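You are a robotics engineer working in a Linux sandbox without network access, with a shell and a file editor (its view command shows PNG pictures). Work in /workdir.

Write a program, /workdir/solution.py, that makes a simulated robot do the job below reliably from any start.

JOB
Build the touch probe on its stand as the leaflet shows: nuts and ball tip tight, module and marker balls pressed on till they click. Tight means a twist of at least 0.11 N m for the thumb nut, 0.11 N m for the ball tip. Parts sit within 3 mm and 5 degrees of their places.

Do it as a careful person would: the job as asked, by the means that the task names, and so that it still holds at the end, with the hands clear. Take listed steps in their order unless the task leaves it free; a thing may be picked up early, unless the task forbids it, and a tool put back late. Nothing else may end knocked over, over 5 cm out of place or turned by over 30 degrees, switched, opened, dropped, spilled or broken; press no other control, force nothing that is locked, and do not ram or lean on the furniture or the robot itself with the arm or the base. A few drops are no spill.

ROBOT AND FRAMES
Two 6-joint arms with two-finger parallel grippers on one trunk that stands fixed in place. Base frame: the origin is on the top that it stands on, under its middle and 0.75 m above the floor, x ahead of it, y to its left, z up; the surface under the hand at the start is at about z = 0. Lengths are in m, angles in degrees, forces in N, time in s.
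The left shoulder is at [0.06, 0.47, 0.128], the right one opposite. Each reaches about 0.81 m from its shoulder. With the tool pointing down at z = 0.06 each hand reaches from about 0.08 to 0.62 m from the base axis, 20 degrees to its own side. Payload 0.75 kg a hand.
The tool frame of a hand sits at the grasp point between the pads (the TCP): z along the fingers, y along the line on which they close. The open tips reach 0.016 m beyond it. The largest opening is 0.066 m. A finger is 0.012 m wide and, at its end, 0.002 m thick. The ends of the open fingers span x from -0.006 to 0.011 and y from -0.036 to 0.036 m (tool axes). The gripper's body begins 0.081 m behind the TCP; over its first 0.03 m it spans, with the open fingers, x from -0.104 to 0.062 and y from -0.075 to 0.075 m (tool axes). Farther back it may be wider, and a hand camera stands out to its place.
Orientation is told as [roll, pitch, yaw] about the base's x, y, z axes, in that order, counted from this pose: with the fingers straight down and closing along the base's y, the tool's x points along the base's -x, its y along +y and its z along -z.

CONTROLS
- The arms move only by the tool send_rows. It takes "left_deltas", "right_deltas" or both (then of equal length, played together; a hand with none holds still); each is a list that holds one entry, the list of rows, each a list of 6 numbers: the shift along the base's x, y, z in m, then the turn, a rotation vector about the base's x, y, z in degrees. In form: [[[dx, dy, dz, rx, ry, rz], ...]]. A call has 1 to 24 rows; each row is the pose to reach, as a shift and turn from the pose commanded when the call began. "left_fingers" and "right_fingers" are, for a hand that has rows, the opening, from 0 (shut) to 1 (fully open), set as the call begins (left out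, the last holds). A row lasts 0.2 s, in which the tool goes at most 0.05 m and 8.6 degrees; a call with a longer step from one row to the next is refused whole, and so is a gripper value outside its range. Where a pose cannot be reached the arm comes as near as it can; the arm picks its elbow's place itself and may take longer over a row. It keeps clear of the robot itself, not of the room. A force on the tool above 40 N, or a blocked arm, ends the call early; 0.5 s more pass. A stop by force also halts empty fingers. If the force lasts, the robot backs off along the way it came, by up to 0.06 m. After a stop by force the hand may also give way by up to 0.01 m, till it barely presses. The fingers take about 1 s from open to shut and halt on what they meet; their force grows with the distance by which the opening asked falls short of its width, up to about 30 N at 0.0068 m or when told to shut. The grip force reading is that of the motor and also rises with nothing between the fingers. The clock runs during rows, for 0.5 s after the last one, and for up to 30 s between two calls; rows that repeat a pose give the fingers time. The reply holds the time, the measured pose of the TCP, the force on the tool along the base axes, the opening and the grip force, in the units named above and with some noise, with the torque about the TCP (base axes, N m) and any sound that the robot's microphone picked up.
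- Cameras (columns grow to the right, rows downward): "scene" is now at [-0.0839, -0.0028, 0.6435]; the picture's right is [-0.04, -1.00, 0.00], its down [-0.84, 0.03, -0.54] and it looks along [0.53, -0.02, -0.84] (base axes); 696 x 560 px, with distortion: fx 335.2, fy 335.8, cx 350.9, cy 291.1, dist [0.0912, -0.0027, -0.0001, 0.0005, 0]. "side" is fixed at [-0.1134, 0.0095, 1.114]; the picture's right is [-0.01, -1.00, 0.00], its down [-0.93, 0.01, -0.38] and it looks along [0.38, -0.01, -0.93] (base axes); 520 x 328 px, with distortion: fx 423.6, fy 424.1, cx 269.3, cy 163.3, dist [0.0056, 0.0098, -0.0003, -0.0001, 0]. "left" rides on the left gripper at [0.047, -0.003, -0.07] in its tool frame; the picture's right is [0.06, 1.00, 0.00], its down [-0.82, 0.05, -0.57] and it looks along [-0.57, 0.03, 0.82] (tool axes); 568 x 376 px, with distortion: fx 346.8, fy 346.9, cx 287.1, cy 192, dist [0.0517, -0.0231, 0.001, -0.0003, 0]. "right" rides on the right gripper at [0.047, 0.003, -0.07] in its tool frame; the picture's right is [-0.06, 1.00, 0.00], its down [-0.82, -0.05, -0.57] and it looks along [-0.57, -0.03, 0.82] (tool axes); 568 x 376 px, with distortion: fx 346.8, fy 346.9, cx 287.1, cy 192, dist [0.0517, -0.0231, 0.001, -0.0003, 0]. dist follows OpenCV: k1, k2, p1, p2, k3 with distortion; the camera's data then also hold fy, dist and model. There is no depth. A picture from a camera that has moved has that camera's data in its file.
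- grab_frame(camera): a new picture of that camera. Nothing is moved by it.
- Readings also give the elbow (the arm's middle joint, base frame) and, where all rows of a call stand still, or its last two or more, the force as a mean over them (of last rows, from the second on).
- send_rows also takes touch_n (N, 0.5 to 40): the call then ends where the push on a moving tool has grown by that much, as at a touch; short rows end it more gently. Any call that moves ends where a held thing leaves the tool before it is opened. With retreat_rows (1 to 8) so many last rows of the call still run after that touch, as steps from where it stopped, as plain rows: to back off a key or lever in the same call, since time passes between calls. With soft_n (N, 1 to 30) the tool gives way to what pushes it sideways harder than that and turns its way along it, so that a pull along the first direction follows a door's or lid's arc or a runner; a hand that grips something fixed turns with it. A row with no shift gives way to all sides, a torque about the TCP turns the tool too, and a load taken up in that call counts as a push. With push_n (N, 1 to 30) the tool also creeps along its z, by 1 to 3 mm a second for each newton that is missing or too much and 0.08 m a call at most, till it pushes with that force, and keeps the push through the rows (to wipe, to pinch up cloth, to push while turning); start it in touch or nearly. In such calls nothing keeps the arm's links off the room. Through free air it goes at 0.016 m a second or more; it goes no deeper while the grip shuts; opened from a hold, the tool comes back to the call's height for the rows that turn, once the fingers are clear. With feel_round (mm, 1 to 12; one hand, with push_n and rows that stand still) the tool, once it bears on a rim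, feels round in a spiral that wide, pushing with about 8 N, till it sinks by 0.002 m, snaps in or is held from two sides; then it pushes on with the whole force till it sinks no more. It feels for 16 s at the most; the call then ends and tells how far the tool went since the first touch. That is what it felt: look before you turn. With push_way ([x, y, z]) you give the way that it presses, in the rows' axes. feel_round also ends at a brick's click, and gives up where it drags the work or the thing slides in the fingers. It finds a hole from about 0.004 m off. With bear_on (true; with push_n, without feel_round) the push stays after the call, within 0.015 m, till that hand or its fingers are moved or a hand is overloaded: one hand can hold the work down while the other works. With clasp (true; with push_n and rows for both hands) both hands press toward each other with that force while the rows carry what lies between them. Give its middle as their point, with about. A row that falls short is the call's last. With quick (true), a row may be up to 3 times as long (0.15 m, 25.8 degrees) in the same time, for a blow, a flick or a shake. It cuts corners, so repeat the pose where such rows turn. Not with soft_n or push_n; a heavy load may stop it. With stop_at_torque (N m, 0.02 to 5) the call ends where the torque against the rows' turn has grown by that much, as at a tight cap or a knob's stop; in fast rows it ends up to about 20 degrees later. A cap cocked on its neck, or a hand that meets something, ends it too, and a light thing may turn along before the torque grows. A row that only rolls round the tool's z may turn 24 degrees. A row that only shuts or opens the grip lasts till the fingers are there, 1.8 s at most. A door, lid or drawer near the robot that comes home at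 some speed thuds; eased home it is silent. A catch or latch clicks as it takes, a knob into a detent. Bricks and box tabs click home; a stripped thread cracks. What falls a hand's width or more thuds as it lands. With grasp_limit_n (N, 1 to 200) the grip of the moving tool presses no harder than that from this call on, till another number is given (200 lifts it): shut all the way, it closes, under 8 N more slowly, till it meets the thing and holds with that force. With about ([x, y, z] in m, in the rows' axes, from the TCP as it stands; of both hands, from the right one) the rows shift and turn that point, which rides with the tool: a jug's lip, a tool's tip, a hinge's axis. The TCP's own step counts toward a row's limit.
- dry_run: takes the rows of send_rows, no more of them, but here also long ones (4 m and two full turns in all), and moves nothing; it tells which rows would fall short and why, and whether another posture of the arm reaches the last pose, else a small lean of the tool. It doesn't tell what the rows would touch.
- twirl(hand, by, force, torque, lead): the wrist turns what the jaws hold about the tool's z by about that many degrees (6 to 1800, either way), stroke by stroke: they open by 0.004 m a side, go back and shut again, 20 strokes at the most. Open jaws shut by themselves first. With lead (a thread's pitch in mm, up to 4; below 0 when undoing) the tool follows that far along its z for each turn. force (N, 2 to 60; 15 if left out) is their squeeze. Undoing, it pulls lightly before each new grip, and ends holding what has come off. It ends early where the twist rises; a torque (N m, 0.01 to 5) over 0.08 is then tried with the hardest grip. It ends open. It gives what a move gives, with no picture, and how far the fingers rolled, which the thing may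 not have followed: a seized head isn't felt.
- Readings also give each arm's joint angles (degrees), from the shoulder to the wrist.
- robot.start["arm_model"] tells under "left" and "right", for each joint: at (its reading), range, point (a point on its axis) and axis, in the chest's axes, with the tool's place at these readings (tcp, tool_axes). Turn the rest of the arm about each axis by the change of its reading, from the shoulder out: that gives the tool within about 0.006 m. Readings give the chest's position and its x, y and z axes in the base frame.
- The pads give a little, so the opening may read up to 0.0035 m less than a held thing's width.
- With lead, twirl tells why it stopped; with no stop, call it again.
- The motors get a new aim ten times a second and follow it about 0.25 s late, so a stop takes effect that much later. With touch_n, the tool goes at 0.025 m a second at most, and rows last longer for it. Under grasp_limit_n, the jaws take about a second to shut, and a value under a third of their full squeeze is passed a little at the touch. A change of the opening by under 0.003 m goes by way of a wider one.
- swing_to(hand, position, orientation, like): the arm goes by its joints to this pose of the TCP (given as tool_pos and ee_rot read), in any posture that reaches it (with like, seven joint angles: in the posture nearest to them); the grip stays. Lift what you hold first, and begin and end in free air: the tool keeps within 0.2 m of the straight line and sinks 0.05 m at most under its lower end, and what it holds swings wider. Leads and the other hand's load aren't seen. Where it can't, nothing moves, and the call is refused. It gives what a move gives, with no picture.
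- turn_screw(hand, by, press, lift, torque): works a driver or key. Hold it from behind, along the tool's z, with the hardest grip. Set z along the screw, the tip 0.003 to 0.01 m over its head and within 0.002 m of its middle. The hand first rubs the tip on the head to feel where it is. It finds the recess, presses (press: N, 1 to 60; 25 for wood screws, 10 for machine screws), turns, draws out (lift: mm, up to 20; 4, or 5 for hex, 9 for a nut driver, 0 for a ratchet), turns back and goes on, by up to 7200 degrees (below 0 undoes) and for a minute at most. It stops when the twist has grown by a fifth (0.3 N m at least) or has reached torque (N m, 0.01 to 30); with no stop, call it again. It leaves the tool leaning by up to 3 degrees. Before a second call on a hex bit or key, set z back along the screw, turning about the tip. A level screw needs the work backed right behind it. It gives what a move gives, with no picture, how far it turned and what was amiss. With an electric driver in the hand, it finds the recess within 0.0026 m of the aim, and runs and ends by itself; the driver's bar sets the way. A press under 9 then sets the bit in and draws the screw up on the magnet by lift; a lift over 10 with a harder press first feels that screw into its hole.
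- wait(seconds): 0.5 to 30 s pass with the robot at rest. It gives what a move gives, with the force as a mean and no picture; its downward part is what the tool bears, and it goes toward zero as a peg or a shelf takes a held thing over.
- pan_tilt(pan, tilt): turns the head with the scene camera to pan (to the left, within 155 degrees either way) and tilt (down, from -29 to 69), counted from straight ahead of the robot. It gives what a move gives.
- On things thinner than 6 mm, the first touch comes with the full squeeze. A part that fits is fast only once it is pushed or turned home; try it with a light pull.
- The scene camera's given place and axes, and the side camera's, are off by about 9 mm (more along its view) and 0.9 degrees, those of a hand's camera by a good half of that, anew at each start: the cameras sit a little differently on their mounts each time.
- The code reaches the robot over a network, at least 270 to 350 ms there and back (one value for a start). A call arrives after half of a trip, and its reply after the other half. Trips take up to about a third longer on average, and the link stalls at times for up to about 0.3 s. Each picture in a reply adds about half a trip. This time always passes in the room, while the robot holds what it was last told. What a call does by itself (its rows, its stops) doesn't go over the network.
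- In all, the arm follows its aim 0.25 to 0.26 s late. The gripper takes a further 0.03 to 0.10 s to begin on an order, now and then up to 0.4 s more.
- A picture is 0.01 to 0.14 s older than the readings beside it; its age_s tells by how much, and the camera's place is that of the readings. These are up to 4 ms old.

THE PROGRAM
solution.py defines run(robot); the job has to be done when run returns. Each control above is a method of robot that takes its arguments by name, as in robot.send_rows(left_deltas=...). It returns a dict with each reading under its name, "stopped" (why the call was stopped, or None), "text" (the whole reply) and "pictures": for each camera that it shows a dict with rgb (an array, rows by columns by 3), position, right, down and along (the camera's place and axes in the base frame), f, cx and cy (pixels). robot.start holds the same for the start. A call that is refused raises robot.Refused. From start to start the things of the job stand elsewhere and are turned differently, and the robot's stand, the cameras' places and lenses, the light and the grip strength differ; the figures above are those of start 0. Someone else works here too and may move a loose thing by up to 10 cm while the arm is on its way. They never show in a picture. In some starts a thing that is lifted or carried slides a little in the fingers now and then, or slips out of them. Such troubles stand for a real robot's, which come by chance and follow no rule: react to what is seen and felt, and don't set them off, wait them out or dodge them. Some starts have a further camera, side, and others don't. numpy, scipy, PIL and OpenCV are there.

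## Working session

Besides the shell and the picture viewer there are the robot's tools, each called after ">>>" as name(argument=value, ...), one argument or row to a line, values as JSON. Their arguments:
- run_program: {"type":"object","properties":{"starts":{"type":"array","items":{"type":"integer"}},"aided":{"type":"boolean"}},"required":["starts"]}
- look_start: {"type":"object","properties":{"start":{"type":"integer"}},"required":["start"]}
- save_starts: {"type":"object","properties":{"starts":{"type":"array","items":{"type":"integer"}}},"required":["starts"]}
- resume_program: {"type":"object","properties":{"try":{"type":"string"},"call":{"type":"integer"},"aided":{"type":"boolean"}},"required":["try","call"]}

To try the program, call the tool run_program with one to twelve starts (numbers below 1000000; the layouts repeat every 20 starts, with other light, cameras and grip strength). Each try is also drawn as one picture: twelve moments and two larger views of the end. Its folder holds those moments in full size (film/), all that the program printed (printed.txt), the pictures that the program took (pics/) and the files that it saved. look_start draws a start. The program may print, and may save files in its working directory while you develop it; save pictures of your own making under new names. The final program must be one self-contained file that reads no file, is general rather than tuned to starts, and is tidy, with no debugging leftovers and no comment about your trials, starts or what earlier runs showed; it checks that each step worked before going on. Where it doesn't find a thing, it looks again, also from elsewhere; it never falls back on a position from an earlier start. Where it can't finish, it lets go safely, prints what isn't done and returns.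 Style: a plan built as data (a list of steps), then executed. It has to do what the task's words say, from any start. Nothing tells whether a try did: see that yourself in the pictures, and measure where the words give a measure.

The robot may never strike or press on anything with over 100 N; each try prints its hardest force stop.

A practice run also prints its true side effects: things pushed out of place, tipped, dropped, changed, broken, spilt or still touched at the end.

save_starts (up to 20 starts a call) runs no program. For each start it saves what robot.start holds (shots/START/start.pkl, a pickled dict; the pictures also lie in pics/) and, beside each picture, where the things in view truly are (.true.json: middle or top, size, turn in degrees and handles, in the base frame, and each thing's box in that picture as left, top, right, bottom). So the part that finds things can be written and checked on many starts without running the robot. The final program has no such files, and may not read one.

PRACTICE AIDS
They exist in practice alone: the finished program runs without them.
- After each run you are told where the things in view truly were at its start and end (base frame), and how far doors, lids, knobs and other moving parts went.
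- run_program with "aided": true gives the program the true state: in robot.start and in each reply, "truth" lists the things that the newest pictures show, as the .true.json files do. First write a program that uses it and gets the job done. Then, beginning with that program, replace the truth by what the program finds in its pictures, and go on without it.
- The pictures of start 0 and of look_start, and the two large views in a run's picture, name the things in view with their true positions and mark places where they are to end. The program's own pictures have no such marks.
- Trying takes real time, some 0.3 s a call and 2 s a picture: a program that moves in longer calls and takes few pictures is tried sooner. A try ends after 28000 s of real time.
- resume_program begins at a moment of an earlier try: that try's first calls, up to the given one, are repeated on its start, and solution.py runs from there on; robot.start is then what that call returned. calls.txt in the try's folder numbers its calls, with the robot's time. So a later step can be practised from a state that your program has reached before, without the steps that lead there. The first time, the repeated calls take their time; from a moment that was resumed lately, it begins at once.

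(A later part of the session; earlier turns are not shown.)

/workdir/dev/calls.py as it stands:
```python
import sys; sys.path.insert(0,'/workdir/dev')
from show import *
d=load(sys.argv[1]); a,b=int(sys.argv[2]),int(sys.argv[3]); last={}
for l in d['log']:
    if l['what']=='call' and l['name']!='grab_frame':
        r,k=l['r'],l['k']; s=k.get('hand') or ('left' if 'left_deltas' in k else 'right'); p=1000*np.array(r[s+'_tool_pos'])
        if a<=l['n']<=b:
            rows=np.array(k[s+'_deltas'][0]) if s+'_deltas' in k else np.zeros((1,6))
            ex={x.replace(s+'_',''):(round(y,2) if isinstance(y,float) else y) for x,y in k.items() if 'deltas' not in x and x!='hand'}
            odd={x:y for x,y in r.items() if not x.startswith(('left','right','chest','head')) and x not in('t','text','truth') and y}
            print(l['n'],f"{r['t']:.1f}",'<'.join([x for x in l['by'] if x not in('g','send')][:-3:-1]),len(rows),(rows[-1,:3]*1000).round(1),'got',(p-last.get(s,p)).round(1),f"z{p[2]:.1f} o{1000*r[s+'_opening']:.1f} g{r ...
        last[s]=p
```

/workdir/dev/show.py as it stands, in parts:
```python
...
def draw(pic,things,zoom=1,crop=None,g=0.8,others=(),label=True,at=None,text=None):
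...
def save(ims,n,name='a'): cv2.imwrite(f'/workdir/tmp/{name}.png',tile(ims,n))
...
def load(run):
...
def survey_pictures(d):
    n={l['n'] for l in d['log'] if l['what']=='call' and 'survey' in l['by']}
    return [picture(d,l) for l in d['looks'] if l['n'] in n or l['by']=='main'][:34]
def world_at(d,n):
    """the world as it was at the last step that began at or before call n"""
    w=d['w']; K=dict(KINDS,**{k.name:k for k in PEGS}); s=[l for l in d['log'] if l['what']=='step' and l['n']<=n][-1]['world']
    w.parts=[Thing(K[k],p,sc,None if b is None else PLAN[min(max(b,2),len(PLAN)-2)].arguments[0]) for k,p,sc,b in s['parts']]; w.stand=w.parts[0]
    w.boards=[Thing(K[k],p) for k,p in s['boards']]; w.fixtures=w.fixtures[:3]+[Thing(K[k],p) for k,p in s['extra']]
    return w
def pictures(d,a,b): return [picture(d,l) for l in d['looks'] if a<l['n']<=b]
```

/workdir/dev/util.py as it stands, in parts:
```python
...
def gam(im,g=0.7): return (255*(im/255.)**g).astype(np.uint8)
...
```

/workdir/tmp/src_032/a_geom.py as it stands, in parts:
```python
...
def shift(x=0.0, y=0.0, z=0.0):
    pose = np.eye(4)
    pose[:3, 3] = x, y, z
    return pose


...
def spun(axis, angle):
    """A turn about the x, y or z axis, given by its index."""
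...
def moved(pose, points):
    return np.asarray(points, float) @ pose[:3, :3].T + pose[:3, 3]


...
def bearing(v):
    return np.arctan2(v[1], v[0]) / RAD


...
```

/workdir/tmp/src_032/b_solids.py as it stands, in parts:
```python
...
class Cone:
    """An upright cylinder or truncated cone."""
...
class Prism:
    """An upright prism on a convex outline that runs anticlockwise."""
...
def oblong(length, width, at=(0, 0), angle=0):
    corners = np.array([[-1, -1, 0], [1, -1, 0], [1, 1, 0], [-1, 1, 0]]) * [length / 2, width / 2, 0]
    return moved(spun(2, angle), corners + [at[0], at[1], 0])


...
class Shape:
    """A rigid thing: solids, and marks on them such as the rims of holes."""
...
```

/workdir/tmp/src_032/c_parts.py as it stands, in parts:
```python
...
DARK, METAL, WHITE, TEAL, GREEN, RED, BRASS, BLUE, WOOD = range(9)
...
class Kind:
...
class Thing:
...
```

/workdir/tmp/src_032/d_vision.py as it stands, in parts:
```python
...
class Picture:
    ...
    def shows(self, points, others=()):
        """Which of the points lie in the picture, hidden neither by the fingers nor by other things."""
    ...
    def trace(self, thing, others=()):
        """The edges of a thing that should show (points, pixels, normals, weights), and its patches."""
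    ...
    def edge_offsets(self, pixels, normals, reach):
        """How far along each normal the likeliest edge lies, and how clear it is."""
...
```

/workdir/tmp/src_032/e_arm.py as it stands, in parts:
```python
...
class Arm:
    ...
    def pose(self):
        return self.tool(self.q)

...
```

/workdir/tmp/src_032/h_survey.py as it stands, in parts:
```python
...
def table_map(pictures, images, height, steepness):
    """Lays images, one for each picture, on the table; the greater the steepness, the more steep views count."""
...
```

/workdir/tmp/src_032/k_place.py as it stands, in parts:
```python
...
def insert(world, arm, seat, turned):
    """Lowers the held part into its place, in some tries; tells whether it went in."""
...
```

```bash
cd /workdir; python dev/sum.py 032_start140 032_start142 032_start156 | cut -c1-260; cat dev/sum.py
```

```text
140:38 module survey |107 L0/c6.5 4.1 click in [0.0/0.84]
140:134 ring L0/c10.7 40.6 1.0 in [0.5/0.83]
140:168 cell R0/c8.7 4.9 1.5 -0.0 in [0.6/0.67]
140:195 cell R0/c7.0 1.2 0.3 in [0.6/0.82]
140:217 cell R0/c8.0 1.3 0.5 in [0.9/0.78]
140:238 plate L0/c4.0 19.2 -0.6 in [-0.2/0.79]
140:274 bush R0/c5.5 18.4 12.8 5.3 in [-0.1/0.71]
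140:299 bush R0/c6.7 13.8 -0.3 in [0.0/0.71]
140:328 bush R0/c5.2 18.0 12.8 -0.4 in [0.0/0.72]
140:356 nut R0/c4.5 6.8 in [6.5/0.76] [0.3/0.76]
140:466 nut R10/c5.4 7.2 in [6.6/0.75] [0.1/0.8]
140:579 nut R10/c5.4 6.0 in [6.2/0.78] [-0.1/0.8]
140:690 nut* [-0.2/0.77]
140:714 nut* [-0.2/0.77]
140:735 nut* [-0.2/0.78]
140:753 stem R10/c4.3 56.4 0.1 in [0.2/0.79]
140:780 star L0/c5.0 8.1 8.2 7.8 6.6 7.5 7.7 0.1 -0.1 in [-0.0/0.8]
140:835 tip j1/0.4 j1/0.21 R10/c5.3 6.2 4.7 in [4.4/0.75] [0.1/0.73]
140:901 tip* [0.0/0.73]
140:916 ball L10/c5.5 1.4 -0.3 click in [0.1/0.82]
140:940 ball R0/c3.9 2.4 -0.1 click in [0.1/0.87]
140:964 ball R20/c6.1 1.5 0.3 click in [0.2/0.77]
142:38 module survey |107 L10/c6.0 4.3 click in [-0.2/0.86]
142:136 ring L10/c13.0 47.2 38.4 0.5 in [0.7/0.83]
142:173 cell R10/c9.4 2.6 in [0.5/0.77]
142:197 cell j0/0.26 j0/0.27 R0/c6.2 2.0 in [0.6/0.83]
142:219 cell R30/c16.0 1.0 set_down |241 R0/c6.9 4.5 1.5 in [0.6/0.81]
142:266 plate L20/c5.8 18.0 -0.0 in [-0.5/0.87]
142:302 bush R10/c8.0 18.1 11.7 0.6 in [-0.0/0.75]
142:332 bush R20/c13.3 12.1 1.4 in [0.8/0.72]
142:358 bush j92/0.74 R90/c13.2 (f0.72 x0 z-1 r-3) -0.7 set_down |380 R0/c4.9 13.3 -0.8 in [0.0/0.76]
142:408 nut R0/c4.1 7.1 in [6.4/0.85] [0.4/0.82]
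142:519 nut R0/c4.2 7.3 in [6.2/0.77] [0.3/0.76]
142:629 nut R0/c3.5 6.4 in [5.9/0.79] [-0.3/0.77]
142:740 nut* [-0.5/0.77]
142:765 nut* [-0.0/0.82]
142:789 nut* [-0.3/0.78]
142:808 stem R0/c3.9 56.7 0.6 in [0.1/0.85]
142:837 star j7/0.57 L20/c7.5 (f0.68 x2 z-2 r2) 1.6 0.9 in [0.1/0.81]
142:870 tip j92/0.31 R0/c4.4 4.4 4.3 in [4.1/0.8] [-0.0/0.8]
142:935 tip* [-0.3/0.76]
142:952 ball R10/c5.4 0.0 noclick 4.5 click in [0.2/0.77]
142:981 ball R0/c5.1 1.6 -0.1 click in [0.2/0.81]
142:1007 ball  |1016 R30/c21.4 -3.1 set_down |1042 R0/c3.9 0.5 click in [0.6/0.86]
156:38 module survey |107 L0/c5.2 4.5 click in [0.1/0.8]
156:136 ring L0/c10.5 40.7 1.3 in [0.4/0.81]
156:170 cell R30/c12.0 !Mishap ['the held thing left the tool; '] |188 look_around |198 R10/c10.3 0.5 set_down |225 L0/c7.8 1.5 1.0 in [0.4/0.71]
156:251 cell R10/c9.1 4.0 1.3 0.2 in [0.9/0.79]
156:278 cell j27/0.61 R10/c10.2 (f0.74 x1 z-3 r-0) 3.4 in [-0.3/0.74]
156:300 plate L0/c3.8 18.3 -0.2 in [-0.2/0.75]
156:333 bush L0/c5.7 18.6 13.0 -0.5 in [0.1/0.8]
156:362 bush R20/c13.7 FAIL 0.6 set_down |389 R20/c13.3 FAIL 0.8 set_down |418 L0/c5.5 18.0 18.5 19.3 13.2 -1.1 in [0.4/0.73]
156:453 bush L0/c5.8 12.2 5.1 in [-0.1/0.74]
156:476 nut R20/c8.7 !Mishap ['the held thing left the tool; '] |492 look_around |504 L10/c5.7 6.7 in [6.8/0.85] [0.2/0.74]
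156:618 nut R30/c23.9 0.3 set_down |643 L0/c4.6 8.0 in [6.1/0.75] [0.0/0.79]
156:756 nut j89/0.64 R90/c10.5 0.1 set_down |777 L0/c5.2 7.2 in [5.9/0.8] [0.2/0.76]
156:892 nut* [-0.3/0.77]
156:916 nut* [0.0/0.76]
156:933 nut* [-0.3/0.81]
156:958 stem R20/c7.3 56.3 0.2 in [0.4/0.83]
156:989 star !Mishap ['the held thing left the tool; '] |1004 look_around |1014 L0/c4.7 1.1 in [0.2/0.73]
156:1046 tip j81/0.39 L10/c5.8 4.9 in [4.1/0.74] [0.2/0.73]
156:1109 tip* [-0.2/0.78]
156:1126 ball R30/c11.5 1.4 set_down |1147 L0/c5.1 0.5 -0.6 click in [0.2/0.77]
156:1174 ball R20/c5.9 4.8 click in [0.2/0.71]
156:1198 ball L20/c5.6 6.0 1.4 -0.9 click in [0.2/0.73]
"""one line per step: python dev/sum.py RUN... [-k kind] [-t (troubled steps only)]"""
import sys,re,glob
args=sys.argv[1:]; kind=None; trouble='-t' in args; args=[a for a in args if a!='-t']
if '-k' in args: i=args.index('-k'); kind=args[i+1]; args=args[:i]+args[i+2:]
num=lambda s:[float(x) for x in re.findall(r'-?\d+\.?\d*(?:e[-+]\d+)?',s)]
for run in sorted(sum([glob.glob('/workdir/runs/'+a+'*') for a in args],[])):
    rows=[]; last=None; plan=''
    if not glob.glob(run+'/notes.txt'): continue
    for l in open(run+'/notes.txt'):
        w=l.split()
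        if len(w)<2 or not w[0].isdigit(): continue
        if w[1]=='====':
            if w[3]!=last: rows.append([f"{run.split('start')[-1]}:{w[0]} {w[-1]}{'*' if w[4]=='tighten' else ''}"])
            else: rows[-1].append(f'|{w[0]}')
            last=w[3]; continue
        if not rows: continue
        r=rows[-1]
        if w[1]=='plan_grasp': plan=f"{w[5][0].upper()}{w[9]}/c{w[4]}" if len(w)>5 else 'inf'
        elif w[1]=='judge':
            t,s=num(l.split('tilt')[1])[:2]
            if t>4 or s<.45: r.append(f'j{t:.0f}/{s}')
        elif w[1]=='pick_up': r.append(plan+('' if w[2]=='True' else ' NOPICK'))
        elif w[1]=='sight_load':
            v=num(l)[1:]
            if v[0]<.4 or abs(v[1])>2 or abs(v[3])>2 or abs(v[5])>3: r.append(f'(f{v[0]} x{v[1]:.0f} z{v[3]:.0f} r{v[5]:.0f})')
        elif w[1]=='sight_assembly':
            v=num(l)[1:]
            if v[0]<.45 or max(map(abs,v[1:3]))>2.5: r.append(f'(A{v[0]} {v[1]:.0f},{v[2]:.0f})')
        elif w[1]=='sink':
            if not(r[-1]==w[5]): r.append(w[5])
        elif w[1]=='click_home': r.append('click' if w[2]=='True' else 'noclick')
        elif w[1]=='insert': r.append('in' if w[2]=='True' else 'FAIL')
        elif w[1]=='seated': r.append(f'[{w[2]}/{w[3]}]')
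        elif w[1] in('set_down','look_around','survey'): r.append(w[1])
        elif w[1]=='!': r.append(' '.join(w[2:]).replace("!Mishap ['lost']",'')[:70])
    for r in rows:
        s=' '.join(r)
        if (kind is None or kind in r[0]) and (not trouble or re.search(r'\||\(|noclick|!',s)): print(s[:int(1500)])
```

View /workdir/runs/032_start142/film.png

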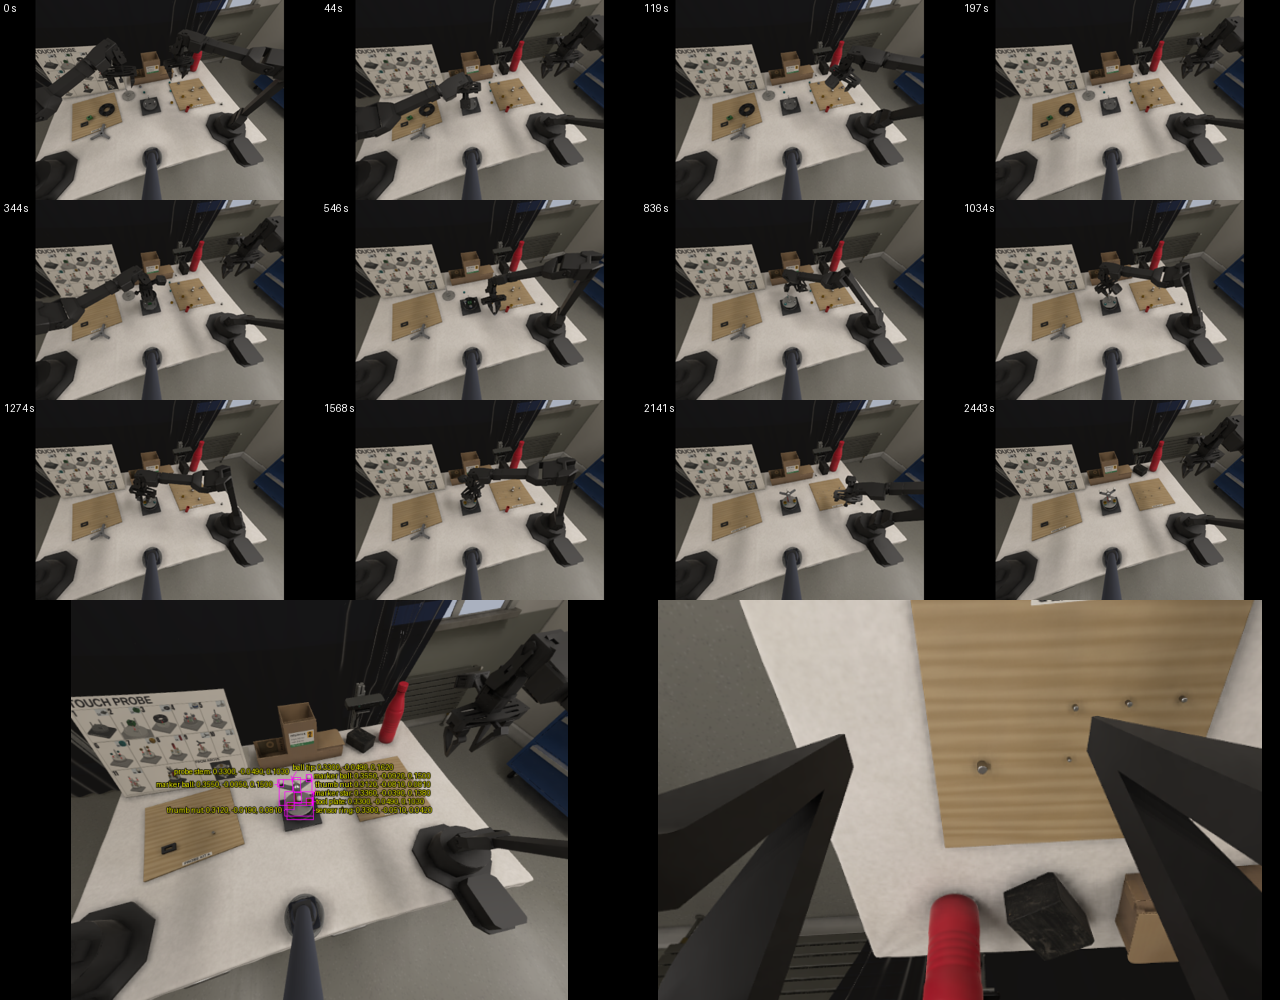

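```bash
cd /workdir && python dev/sum.py 032_start147 032_start151 032_start159 -t | cut -c1-260; python dev/calls.py 032_start142 1005 1042 | cut -c1-220; grep -n "^10[0-4]" runs/032_start142/notes.txt | awk -F: '$1>250' | cut -c1-200; python - <<'E'
import sys; sys.path.insert(0,'dev')
from show import *
d=load('032_start142'); P=pictures(d,1007,1036)
save([draw(p,[],text=str(p.n),g=.55) for p in P[:6]],2)
E
```

```text
147:38 module survey |107 L10/c6.4 4.3 click in [-0.2/0.86]
147:581 nut j92/0.68 R110/c19.3 -0.3 set_down |602 j92/0.64 R90/c5.6 0.3 set_down |627 R0/c3.6 6.2 in [6.2/0.82] [-0.1/0.82]
151:72 module survey |143 L10/c6.3 3.2 click in [-0.2/0.9]
151:205 cell R10/c10.7 NOPICK |214 R0/c8.2 2.6 in [0.7/0.73]
151:617 nut j91/0.61 R110/c20.4 -0.4 set_down |638 j91/0.65 R90/c5.6 0.8 set_down |662 R0/c3.5 6.5 in [6.3/0.79] [0.1/0.82]
151:869 star j5/0.6 L20/c6.8 1.7 in (A0.83 1,-3) [-0.2/0.82]
159:38 module survey |107 L0/c5.3 3.9 click in [0.1/0.84]
159:895 ball R20/c5.8 (f0.74 x0 z-4 r1) 1.3 click in [0.7/0.78]
1005 2267.7 move<back_off 7 [-0.2  0.1 34.8] got [-0.5 -0.7 37.9] z202.5 o24.1 g0 F [-4.1, -5.7, -2.9]  
1006 2269.6 move<fly 5 [-56.7 -28.6   8.2] got [-54.8 -25.8   4. ] z206.5 o65.7 g0 F [1.8, 6.6, 1.4] {'fingers': 1.0} 
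1008 2276.8 move<fly 17 [ 335.5 -214.7 -152.3] got [ 335.7 -215.4 -122.6] z83.9 o63.9 g0 F [-10.0, -1.9, 24.5] {'fingers': 1.0} 
1010 2283.3 move<fly 24 [ 26.8 -33.6 142.1] got [ 25.2 -31.9 104.8] z188.7 o65.5 g0 F [7.6, 3.2, 1.3] {'fingers': 1.0} 
1011 2286.8 move<fly 13 [   6.1  -14.  -113.3] got [  5.7 -17.3 -97.8] z90.9 o65.5 g0 F [0.1, 0.3, 1.6] {'fingers': 1.0} 
1013 2295.8 move<fly 8 [-12.8  13.5 -12.8] got [-16.   11.8 -16.4] z74.5 o43.8 g0 F [-5.9, -3.0, 0.5] {'fingers': 0.67} 
1014 2298.6 land<land 10 [ -0.6  -1.7 -17.2] got [4.1 2.1 0.1] z74.6 o42.8 g0 F [-5.8, -1.4, 16.2]  
1015 2300.9 set_fingers<let_go 2 [0. 0. 0.] got [ 0.2 -1.1  0.8] z75.4 o50.7 g0 F [-1.7, -0.9, 0.0] {'fingers': 0.77} 
1016 2303.6 move<back_off 9 [-1.7  5.9 69.9] got [-5.  2. 33.] z108.4 o50.8 g0 F [0.9, -0.3, -2.8]  
1017 2306.5 move<fly 10 [-214.4  198.   128.5] got [-208.4  205.   135.7] z244.1 o65.7 g0 F [3.0, 2.2, -0.5] {'fingers': 1.0} 
1019 2314.7 move<fly 23 [ 187.9 -177.1 -197.8] got [ 179.1 -167.6 -178.1] z66.0 o65.2 g0 F [-2.7, 2.8, 11.4] {'fingers': 1.0} 
1021 2320.3 move<fly 21 [  8.7 -92.6  -2.2] got [  21.4 -104.3   25.2] z91.2 o64.4 g0 F [-6.9, -1.6, 32.8] {'fingers': 1.0} 
1023 2331.9 move<fly 17 [ 7.5 64.  26.2] got [ -3.   60.8 -19.7] z71.5 o44.3 g0 F [5.9, 2.9, -0.6] {'fingers': 0.67} 
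1024 2334.7 land<land 10 [ -0.6  -1.7 -28.9] got [  0.9  -1.7 -10. ] z61.5 o44.0 g0 F [0.2, -0.2, 5.8]  
1026 2338.7 land<land 13 [ 17.6  -2.6 -24.6] got [ 19.5  -5.8 -27.5] z34.0 o29.8 g0 F [-0.9, -1.5, 3.2] {'fingers': 0.45} 
1027 2341.6 land<land 10 [ -1.3   2.3 -13.3] got [ -2.5   3.5 -15.7] z18.3 o29.9 g0 F [1.3, -0.1, 2.2]  
1028 2344.4 land<land 10 [0.2 0.  1.7] got [-1.1  1.1  1.1] z19.4 o29.9 g0 F [-1.4, -1.2, 2.0]  
1029 2347.5 land<land 10 [ 0.7 -0.4  1. ] got [1.  0.8 2.2] z21.6 o29.8 g0 F [-0.2, -1.1, 1.1]  
1030 2349.2 set_fingers<pick_up 2 [0. 0. 0.] got [-0.2  0.  -1.3] z20.3 o14.4 g33 F [-2.0, -0.6, 2.3] {'fingers': 0.0} 
1031 2351.4 move<back_off 7 [ 1.9  2.4 50. ] got [-1.9  1.5 31.9] z52.2 o14.4 g33 F [-0.2, 0.3, -3.2]  
1032 2357.2 move<fly 24 [-147.9   77.7   -1.5] got [-143.    77.5    8.8] z61.0 o14.4 g33 F [5.1, 1.5, -1.4]  
1033 2360.0 move<fly 10 [-50.2  36.1  -3.6] got [-50.2  38.9   6.7] z67.7 o14.4 g33 F [0.6, -0.2, 2.1]  
1034 2362.8 land<land 10 [  0.5  -1.2 -15.4] got [ -0.9  -1.6 -14.8] z52.9 o14.4 g33 F [0.7, 0.7, 1.8]  
1036 2366.3 land<land 10 [  1.5  -0.5 -30.1] got [  1.8   0.  -30.5] z22.4 o14.4 g33 F [-0.1, -0.3, 1.7]  
1037 2367.5 lower<sink 2 [-0.   0.  -2.8] got [-0.5 -0.2 -4.3] z18.1 o14.4 g33 F [-1.1, -0.5, 0.9]  
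1038 2368.8 lower<sink 2 [ 0.   0.  -2.2] got [ 0.6  0.1 -1.2] z16.9 o14.4 g33 F [1.3, 1.0, 2.0]  
1039 2370.2 lower<sink 2 [-0.   0.  -2.2] got [ 0.2  0.1 -0.4] z16.5 o14.4 g33 F [0.3, 0.3, 1.8]  
1040 2371.5 lower<sink 2 [-0.  -0.  -2.2] got [ 0.2 -0.4 -1.8] z14.7 o14.4 g33 F [1.2, -1.2, 5.8]  
1041 2372.9 set_fingers<let_go 2 [0. 0. 0.] got [ 0.2 -0.8 -0.9] z13.8 o30.3 g0 F [1.3, -0.1, 0.5] {'fingers': 0.46} 
1042 2375.2 move<back_off 7 [ 9.  -7.2 52.2] got [ 3.8 -7.7 38.1] z51.9 o30.3 g0 F [0.7, 0.4, -2.6]  
321:1000 sink to 2.5 at 1.6 miss [-0.1  -0.78] askew [ 0.1 -0.2  0.1] F [-0.6 -0.8  1.1]
322:1002 sink to -2.0 at -0.1 miss [-0.08 -0.32] askew [ 0.2 -0.2  0.1] F [ 0.3 -0.3 10.6]
323:1003 click_home True
324:1003 insert True
325:1007 sight_assembly 0.82 [ 0.07  0.27  0.09 -0.01] stand [324.8 -46.5  -0.1   0.    0.3] host [ 0.16 -0.09 -0.   -0.    0.   -0.08] now [ 0.11  1.39 -0.12  0.04 60.17]
326:1007 seated 0.2 0.81 [-0.1  0.1  0.2 -0.1  0.  -0. ] true (array([355.,  -5., 150.]), 0, 106.0)
327:1007 ==== step 23 build_in marker ball
328:1007 plan_grasp ball cost 20.7 right open 30 lean 20
329:1012 judge ball [ 587.18 -335.14   10.68] tilt 0 score 0.45 views 2 true (array([355.,  -5., 150.]), 0, 106.0)
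330:1012 plan_grasp ball cost 20.6 right open 30 lean 20
331:1012 plan_grasp ball cost inf
332:1012 plan_grasp ball cost 21.2 right open 30 lean 20
333:1014 ! !Mishap  ['lost']
334:1016 ==== step 23 build_in marker ball
335:1018 sight_assembly 0.83 [-0.29 -0.49  0.62 -0.08] stand [324.5 -47.    0.5   0.    0.3] host [-0.19  0.03 -0.   -0.    0.   -0.04] now [-0.08  1.42 -0.12  0.04 60.13]
336:1018 plan_grasp ball cost 20.7 right open 30 lean 20
337:1022 judge ball [ 588.39 -333.74    9.74] tilt 0 score 0.70 views 2 true (array([355.,  -5., 150.]), 0, 106.0)
338:1022 plan_grasp ball cost 20.9 right open 30 lean 20
339:1022 plan_grasp ball cost inf
340:1022 plan_grasp ball cost 21.4 right open 30 lean 30
341:1031 pick_up True opening 14.4 grip-plan [ 1.89  0.   -0.75  0.14  0.02  0.37]
342:1035 sight_load 0.68 [-1.09  0.16  0.31 -1.79 -0.22 -0.64]
343:1040 sink to -4.0 at -3.1 miss [-1.  -0.2] askew [-0.2 -0.1  0. ] F [ 1.2 -1.2  5.8]
344:1042 set_down [ 380.  -201.4    0.     0.   135. ]
345:1042 ==== step 23 build_in marker ball
346:1045 sight_assembly 0.8 [ 0.03  0.17 -0.91  0.2 ] stand [324.5 -46.9  -0.4   0.    0.5] host [ 0.02 -0.08 -0.    0.    0.   -0.08] now [-0.06  1.35 -0.12  0.04 60.05]
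347:1045 plan_grasp ball cost 3.9 right open 30 lean 0
```

View /workdir/tmp/a.png

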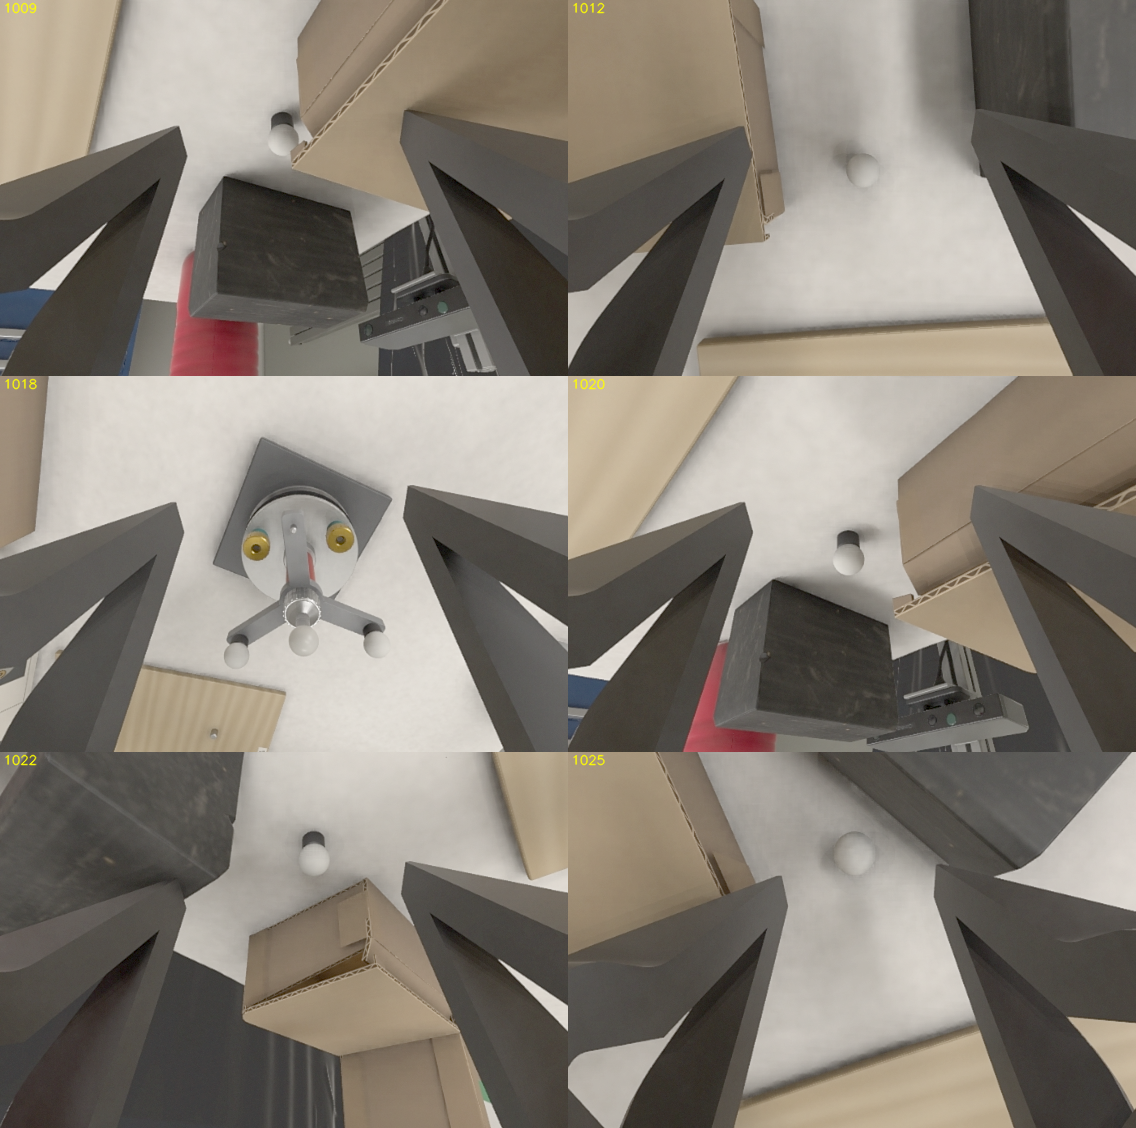

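```bash
cd /workdir && cat > tmp/t105.py <<'E'
import sys; sys.path.insert(0,'dev')
from show import *
import h_survey
ims=[]
for run in sys.argv[1:]:
    d=load(run); w=world_at(d,135); P=survey_pictures(d); s=w.stand.pose[:3,3]
    h_survey.TABLE=np.stack(np.meshgrid(np.arange(480.0,160,-1)+round(s[0]),np.arange(680.0,-680,-1)+round(s[1]),[0.0],indexing="ij"),-1)[:,:,0]
    im,seen=table_map(P,[p.smooth for p in P],0,12); im=np.ascontiguousarray(im.clip(0,255).astype(np.uint8)[...,::-1])
    cv2.putText(im,f'{run} {s.round()} {bearing(w.stand.pose[:3,0]):.1f}',(5,310),0,.5,(0,0,255),1)
    for y in range(-600,601,100):
        for x in (200,300,400): cv2.circle(im,(680-y,480-x),2,(255,0,255),-1)
    ims.append(im)
save(ims,1)
E
python tmp/t105.py 032_start140 032_start142 032_start156 029_start113
```

```text
(no output)
```

View /workdir/tmp/a.png

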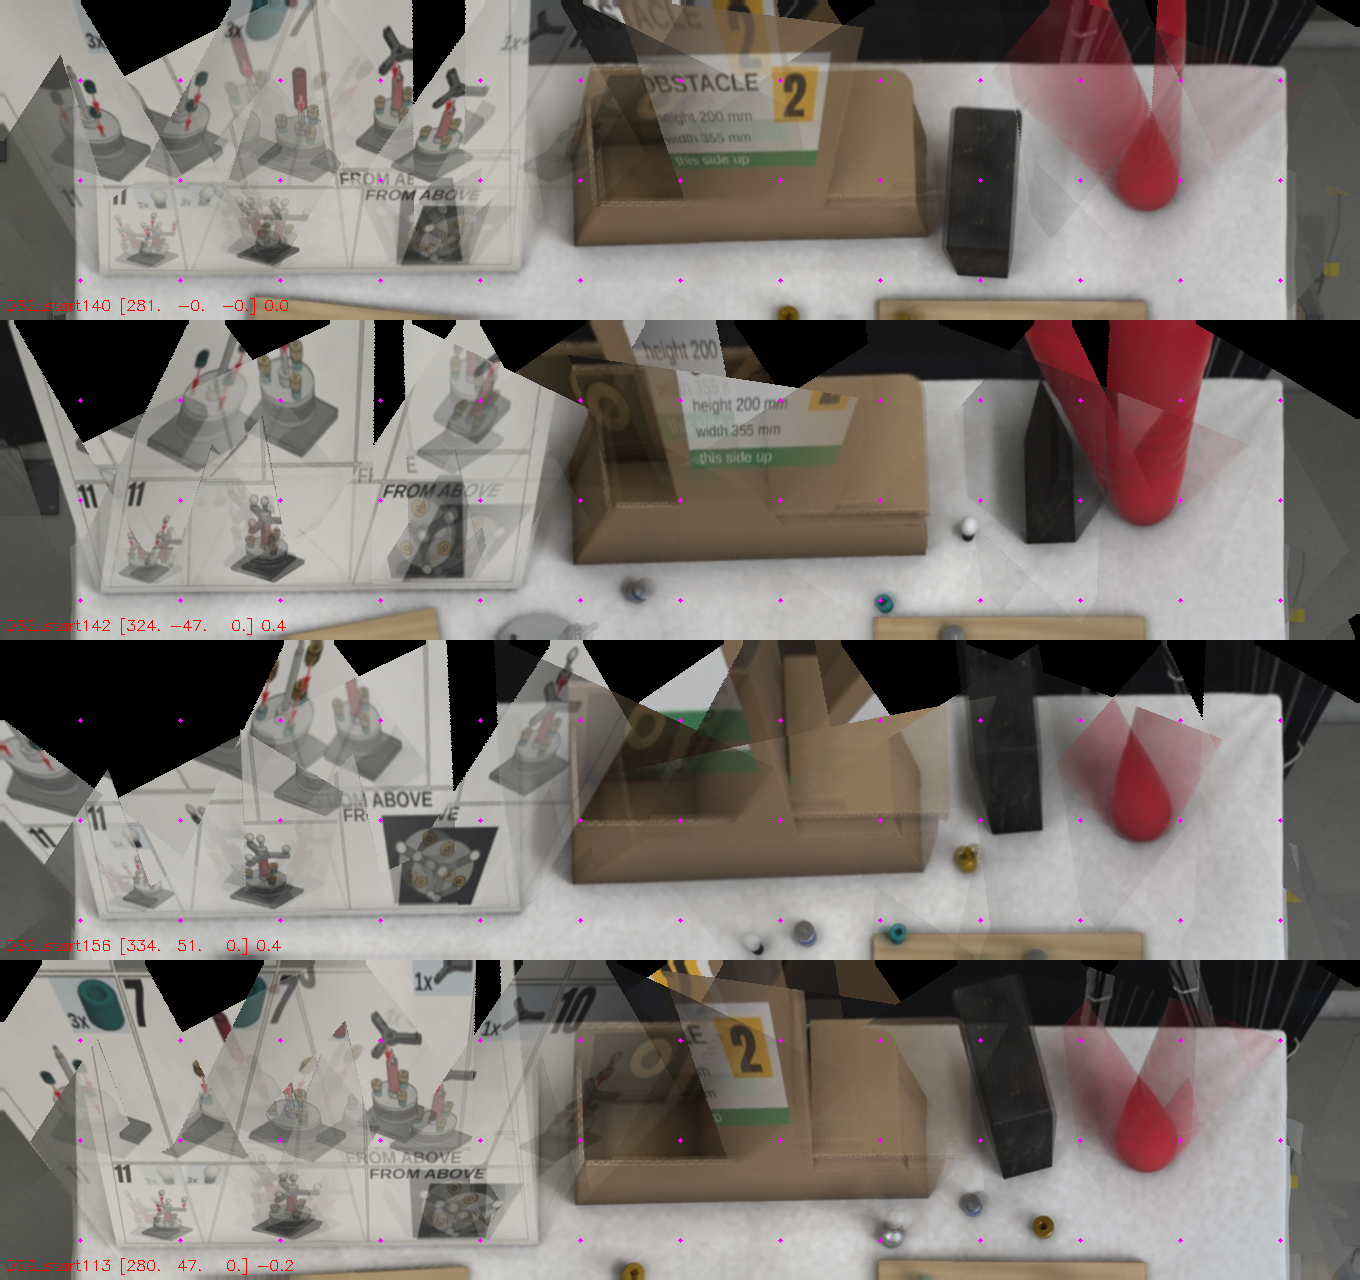

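```bash
cd /workdir && cat > tmp/t106.py <<'E'
import sys; sys.path.insert(0,'dev')
from show import *
from scipy.optimize import minimize
def box(v): return Shape([Prism(WOOD,oblong(v[0],v[1],(v[0]/2,0)),0,v[2]),Prism(WOOD,oblong(v[3],v[4],(v[3]/2+v[7],v[6])),v[2],v[5])],creases=1)
def block(v): return Shape([Prism(DARK,oblong(v[0],v[1],(v[0]/2,0)),0,v[2])],creases=.3)
def bottle(v): return Shape([Cone(RED,v[0],0,v[1],rims=(0,)),Cone(RED,v[0],v[1],v[2],v[3],rims=()),Cone(RED,v[3],v[2],v[4],rims=(1,))],creases=0)
run=sys.argv[1]; d=load(run); w=world_at(d,135); s=w.stand.pose[:3,3]*[1,1,0]; P=pictures(d,0,107)+(pictures(d,1007,1020) if run[-3:]=='142' else [])
bp={'140':(205,-297,-3),'142':(258,-371,1),'156':(289,-337,3),'113':(269,-348,14)}[run[-3:]]
T=[Thing(Kind('box',box([100,352,58,80,110,200,0,5])),shift(*s)@shift(241,-70)@spun(2,1.7)),
   Thing(Kind('block',block([75,50,100])),shift(*s)@shift(*bp[:2])@spun(2,bp[2])),
   Thing(Kind('bottle',bottle([32,130,200,15,235])),shift(*s)@shift(302,-465))]
sc=[sum(p.shows(moved(t.pose,t.kind.shape.corners)).mean() for t in T) for p in P]
save([draw(P[i],T,g=.6,text=str(P[i].n),label=False) for i in np.argsort(sc)[::-1][:6]],2)
E
python tmp/t106.py 032_start140
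```

```text
(no output)
```

View /workdir/tmp/a.png

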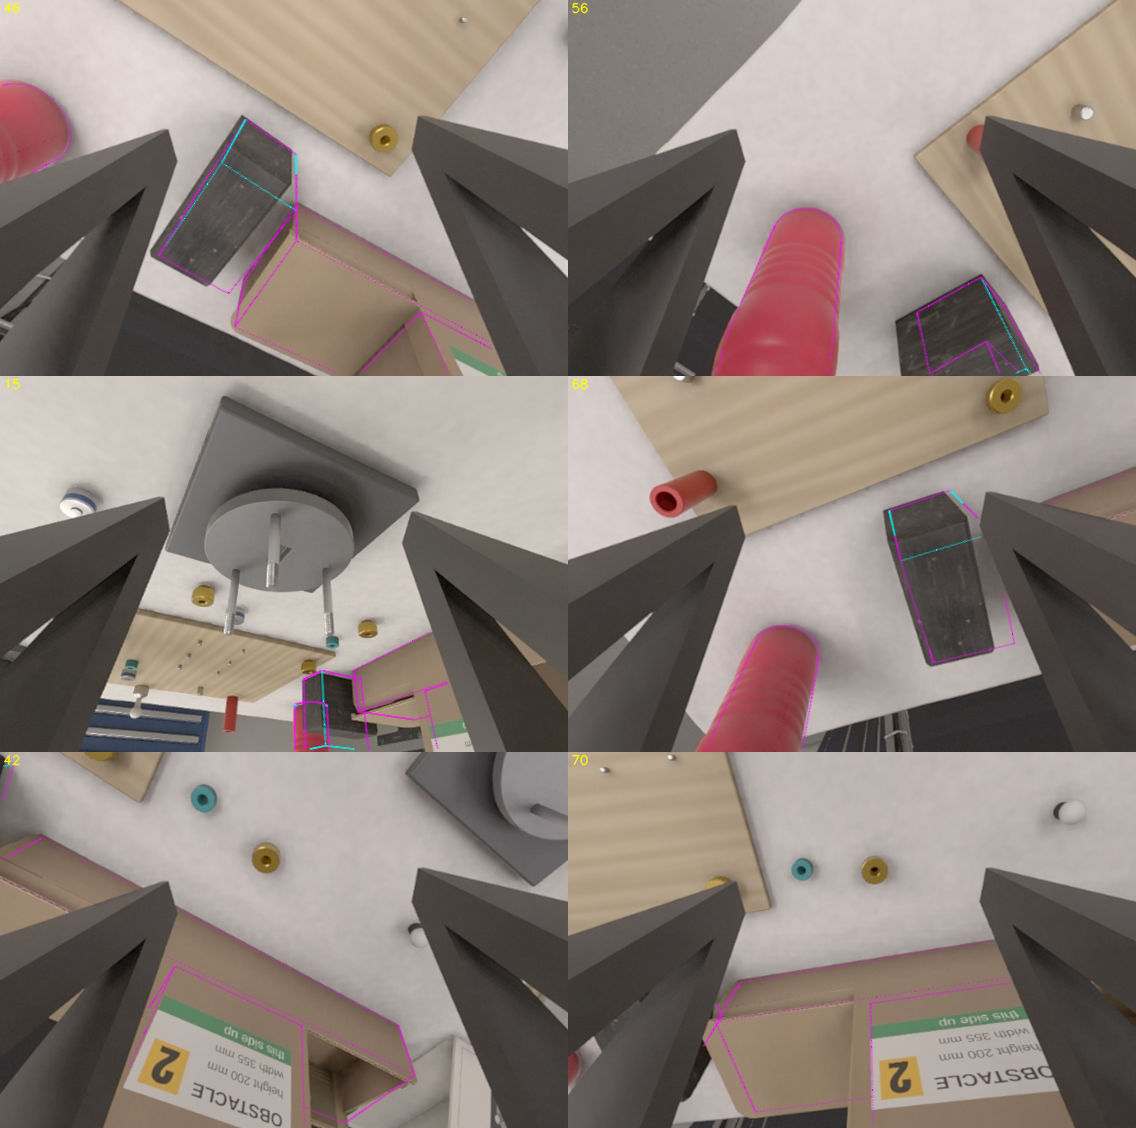

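```bash
cd /workdir && cat > tmp/t107.py <<'E'
import sys; sys.path.insert(0,'dev')
from show import *
def box(v): return Shape([Prism(WOOD,oblong(v[0],v[1],(v[0]/2,0)),0,v[2]),Prism(WOOD,oblong(v[3],v[4],(v[3]/2+v[7],v[6])),v[2],v[5])],creases=1)
def block(v): return Shape([Prism(DARK,oblong(v[0],v[1],(v[0]/2,0)),0,v[2])],creases=.3)
def bottle(v): return Shape([Cone(RED,v[0],0,v[1],rims=(0,)),Cone(RED,v[0],v[1],v[2],v[3],rims=()),Cone(RED,v[3],v[2],v[4],rims=(1,))],creases=0)
D=[]
for run,bp in (('032_start140',(205,-297,-3)),('032_start142',(258,-371,1)),('029_start113',(269,-348,14))):
    d=load(run); w=world_at(d,135); s=w.stand.pose[:3,3]*[1,1,0]; P=pictures(d,0,107)+(pictures(d,1007,1020) if run[-3:]=='142' else [])
    D.append((s,[p for p in P],bp)); del d
ims=[]
for name,f,v,pose in (('box',box,[100,352,58,95,125,200,-5,0],(241,-70,1.7)),('block',block,[100,50,75],None),('bottle',bottle,[32,130,200,15,235],(302,-465,0))):
    x=np.r_[v,np.ravel([pose or bp for _,_,bp in D])].astype(float); n=len(v)
    def things(x):
        k=Kind(name,f(x[:n])); return [Thing(k,shift(*s)@shift(*x[n+3*i:n+3*i+2])@spun(2,x[n+3*i+2])) for i,(s,_,_) in enumerate(D)]
    V=[sorted(P,key=lambda p:-p.trace(t).weights.sum())[:7] for t,(_,P,_) in zip(things(x),D)]
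    def merit(x,span):
        m=0
        for t,P in zip(things(x),V):
            for p in P:
                tr=p.trace(t)
                if len(tr.pixels)>12: o,c=p.edge_offsets(tr.pixels,tr.normals,span); m+=(tr.weights*c*np.exp(-(o/span*2)**2)).sum()/(tr.weights.sum()+3)
        return m/21
    for span,step in ((16,6),(10,3),(5,1.5),(3,.7)):
        best=merit(x,span)
        for _ in range(3):
            for i in range(len(x)):
                for sg in (1,-1):
                    y=x.copy(); y[i]+=sg*step*(.3 if i>=n and (i-n)%3==2 else 1); m=merit(y,span)
                    if m>best: best,x=m,y; break
    print(name,round(best,2),x[:n],x[n:].reshape(-1,3),flush=True)
    for t,P in list(zip(things(x),V))[1:]: ims.append(draw(P[0],[t],g=.6,label=False))
save(ims,2)
E
timeout 560 python tmp/t107.py
```

```text
box 0.49 [102.2 354.3  65.5 114.5 121.3 175.2  -3.5  -1.5] [[238.7  -70.1    1.28]
 [240.3  -70.     1.7 ]
 [238.8  -70.8    1.25]]
block 0.63 [102.2  49.3  75. ] [[ 203.5  -301.5    -3.9 ]
 [ 256.5  -371.      1.9 ]
 [ 268.3  -347.3    14.93]]
bottle 0.43 [ 33.5 151.  202.4  33.  202.1] [[ 299.1  -465.8     2.04]
 [ 302.8  -462.8     2.46]
 [ 300.5  -465.      0.45]]
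```

View /workdir/tmp/a.png

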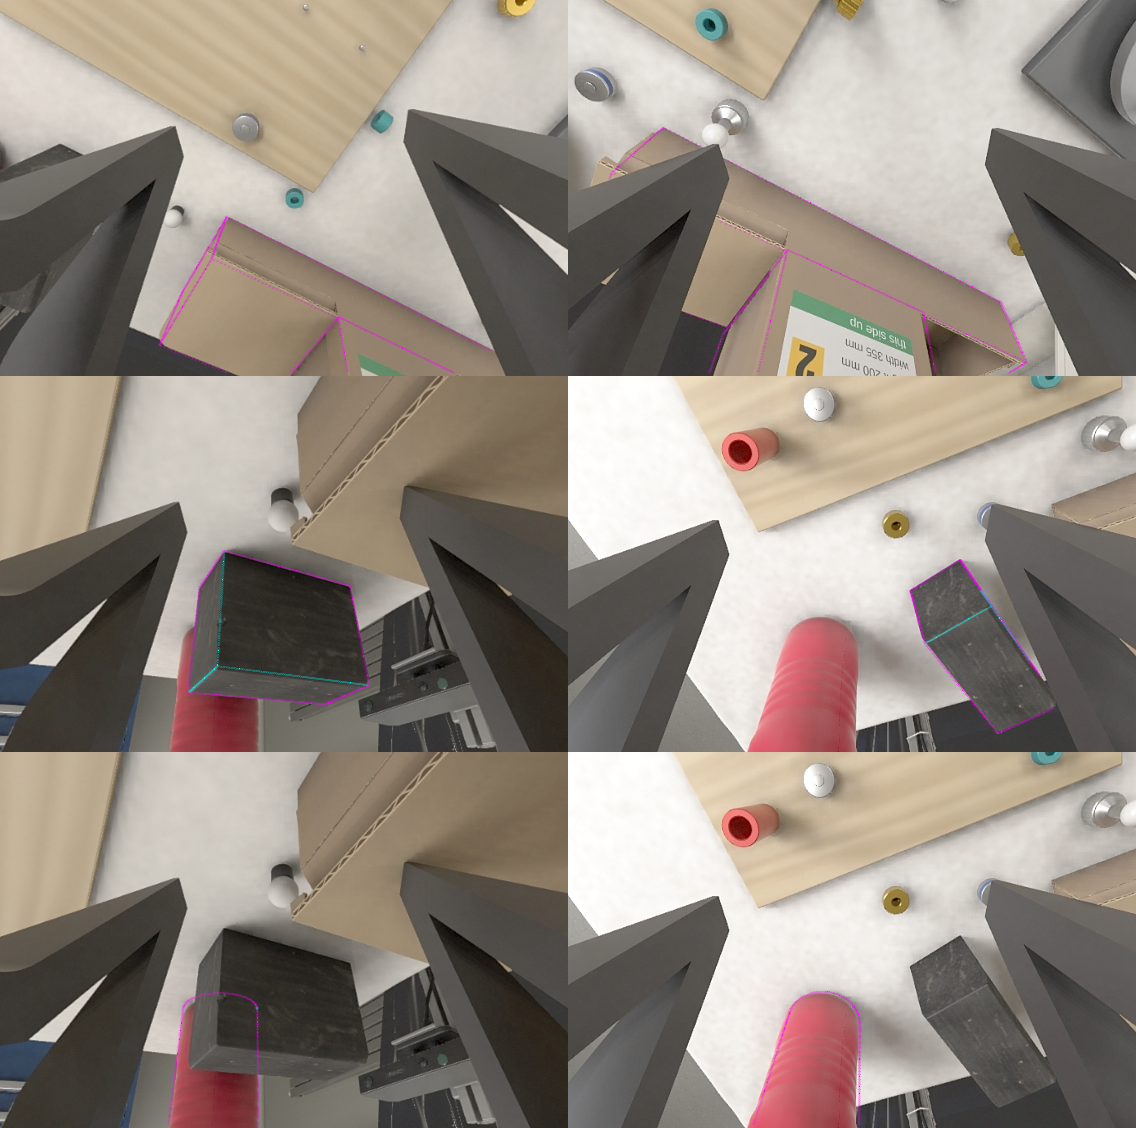

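View /workdir/start0/pics/000_scene.png

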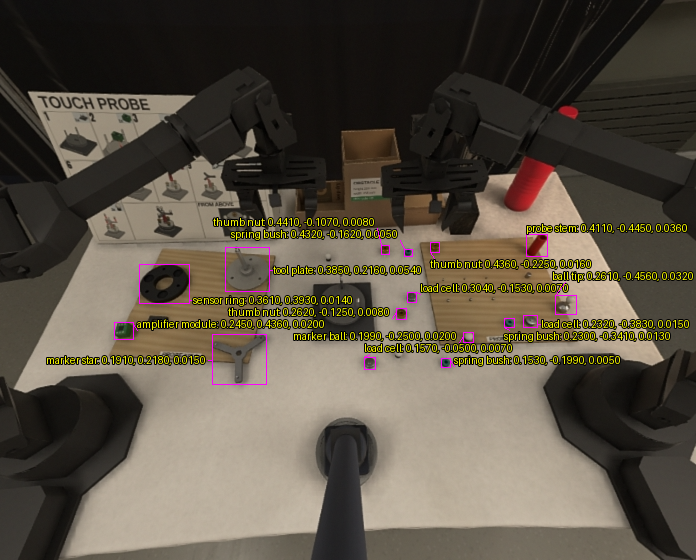

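```bash
cd /workdir && ls runs/032_start142/pics | head -8; ls runs/*/pics/*scene*.png | wc -l; cat runs/032_start142/pics/*scene.json | head -40; df -h /workdir | tail -1; python - <<'E'
import sys; sys.path.insert(0,'dev')
from show import *
L={}
for f in sorted(glob.glob('runs/0[123]*/pics/*scene.png')):
    L.setdefault(int(f.split('start')[1].split('/')[0])%20,[]).append(f)
ims=[]
for k in sorted(L):
    im=cv2.imread(L[k][-1])[60:280,0:660]; im=cv2.resize(gam(im,.7),None,fx=.62,fy=.62,interpolation=cv2.INTER_AREA); cv2.putText(im,str(k),(200,15),0,.5,(0,255,255)); ims.append(im)
save(ims,3)
E
```

```text
000_left.json
000_left.png
000_right.json
000_right.png
000_scene.json
000_scene.png
000_side.json
000_side.png
163
{"position": [-0.0857, -0.0186, 0.6441], "right": [-0.2433, -0.9699, 0.0], "down": [-0.816, 0.2047, -0.5406], "along": [0.5243, -0.1315, -0.8413], "f": 286.8, "cx": 350.9, "cy": 291.1, "fy": 287.3, "dist": [0.0912, -0.0027, -0.0001, 0.0005, 0], "model": "radial", "age_s": 0.042}{"position": [-0.0857, -0.0186, 0.6441], "right": [-0.2431, -0.97, 0.0], "down": [-0.8161, 0.2046, -0.5406], "along": [0.5243, -0.1314, -0.8413], "f": 286.8, "cx": 350.9, "cy": 291.1, "fy": 287.3, "dist": [0.0912, -0.0027, -0.0001, 0.0005, 0], "model": "radial", "age_s": 0.02}/dev/vda        252G  7.1G   75G   9% /
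```

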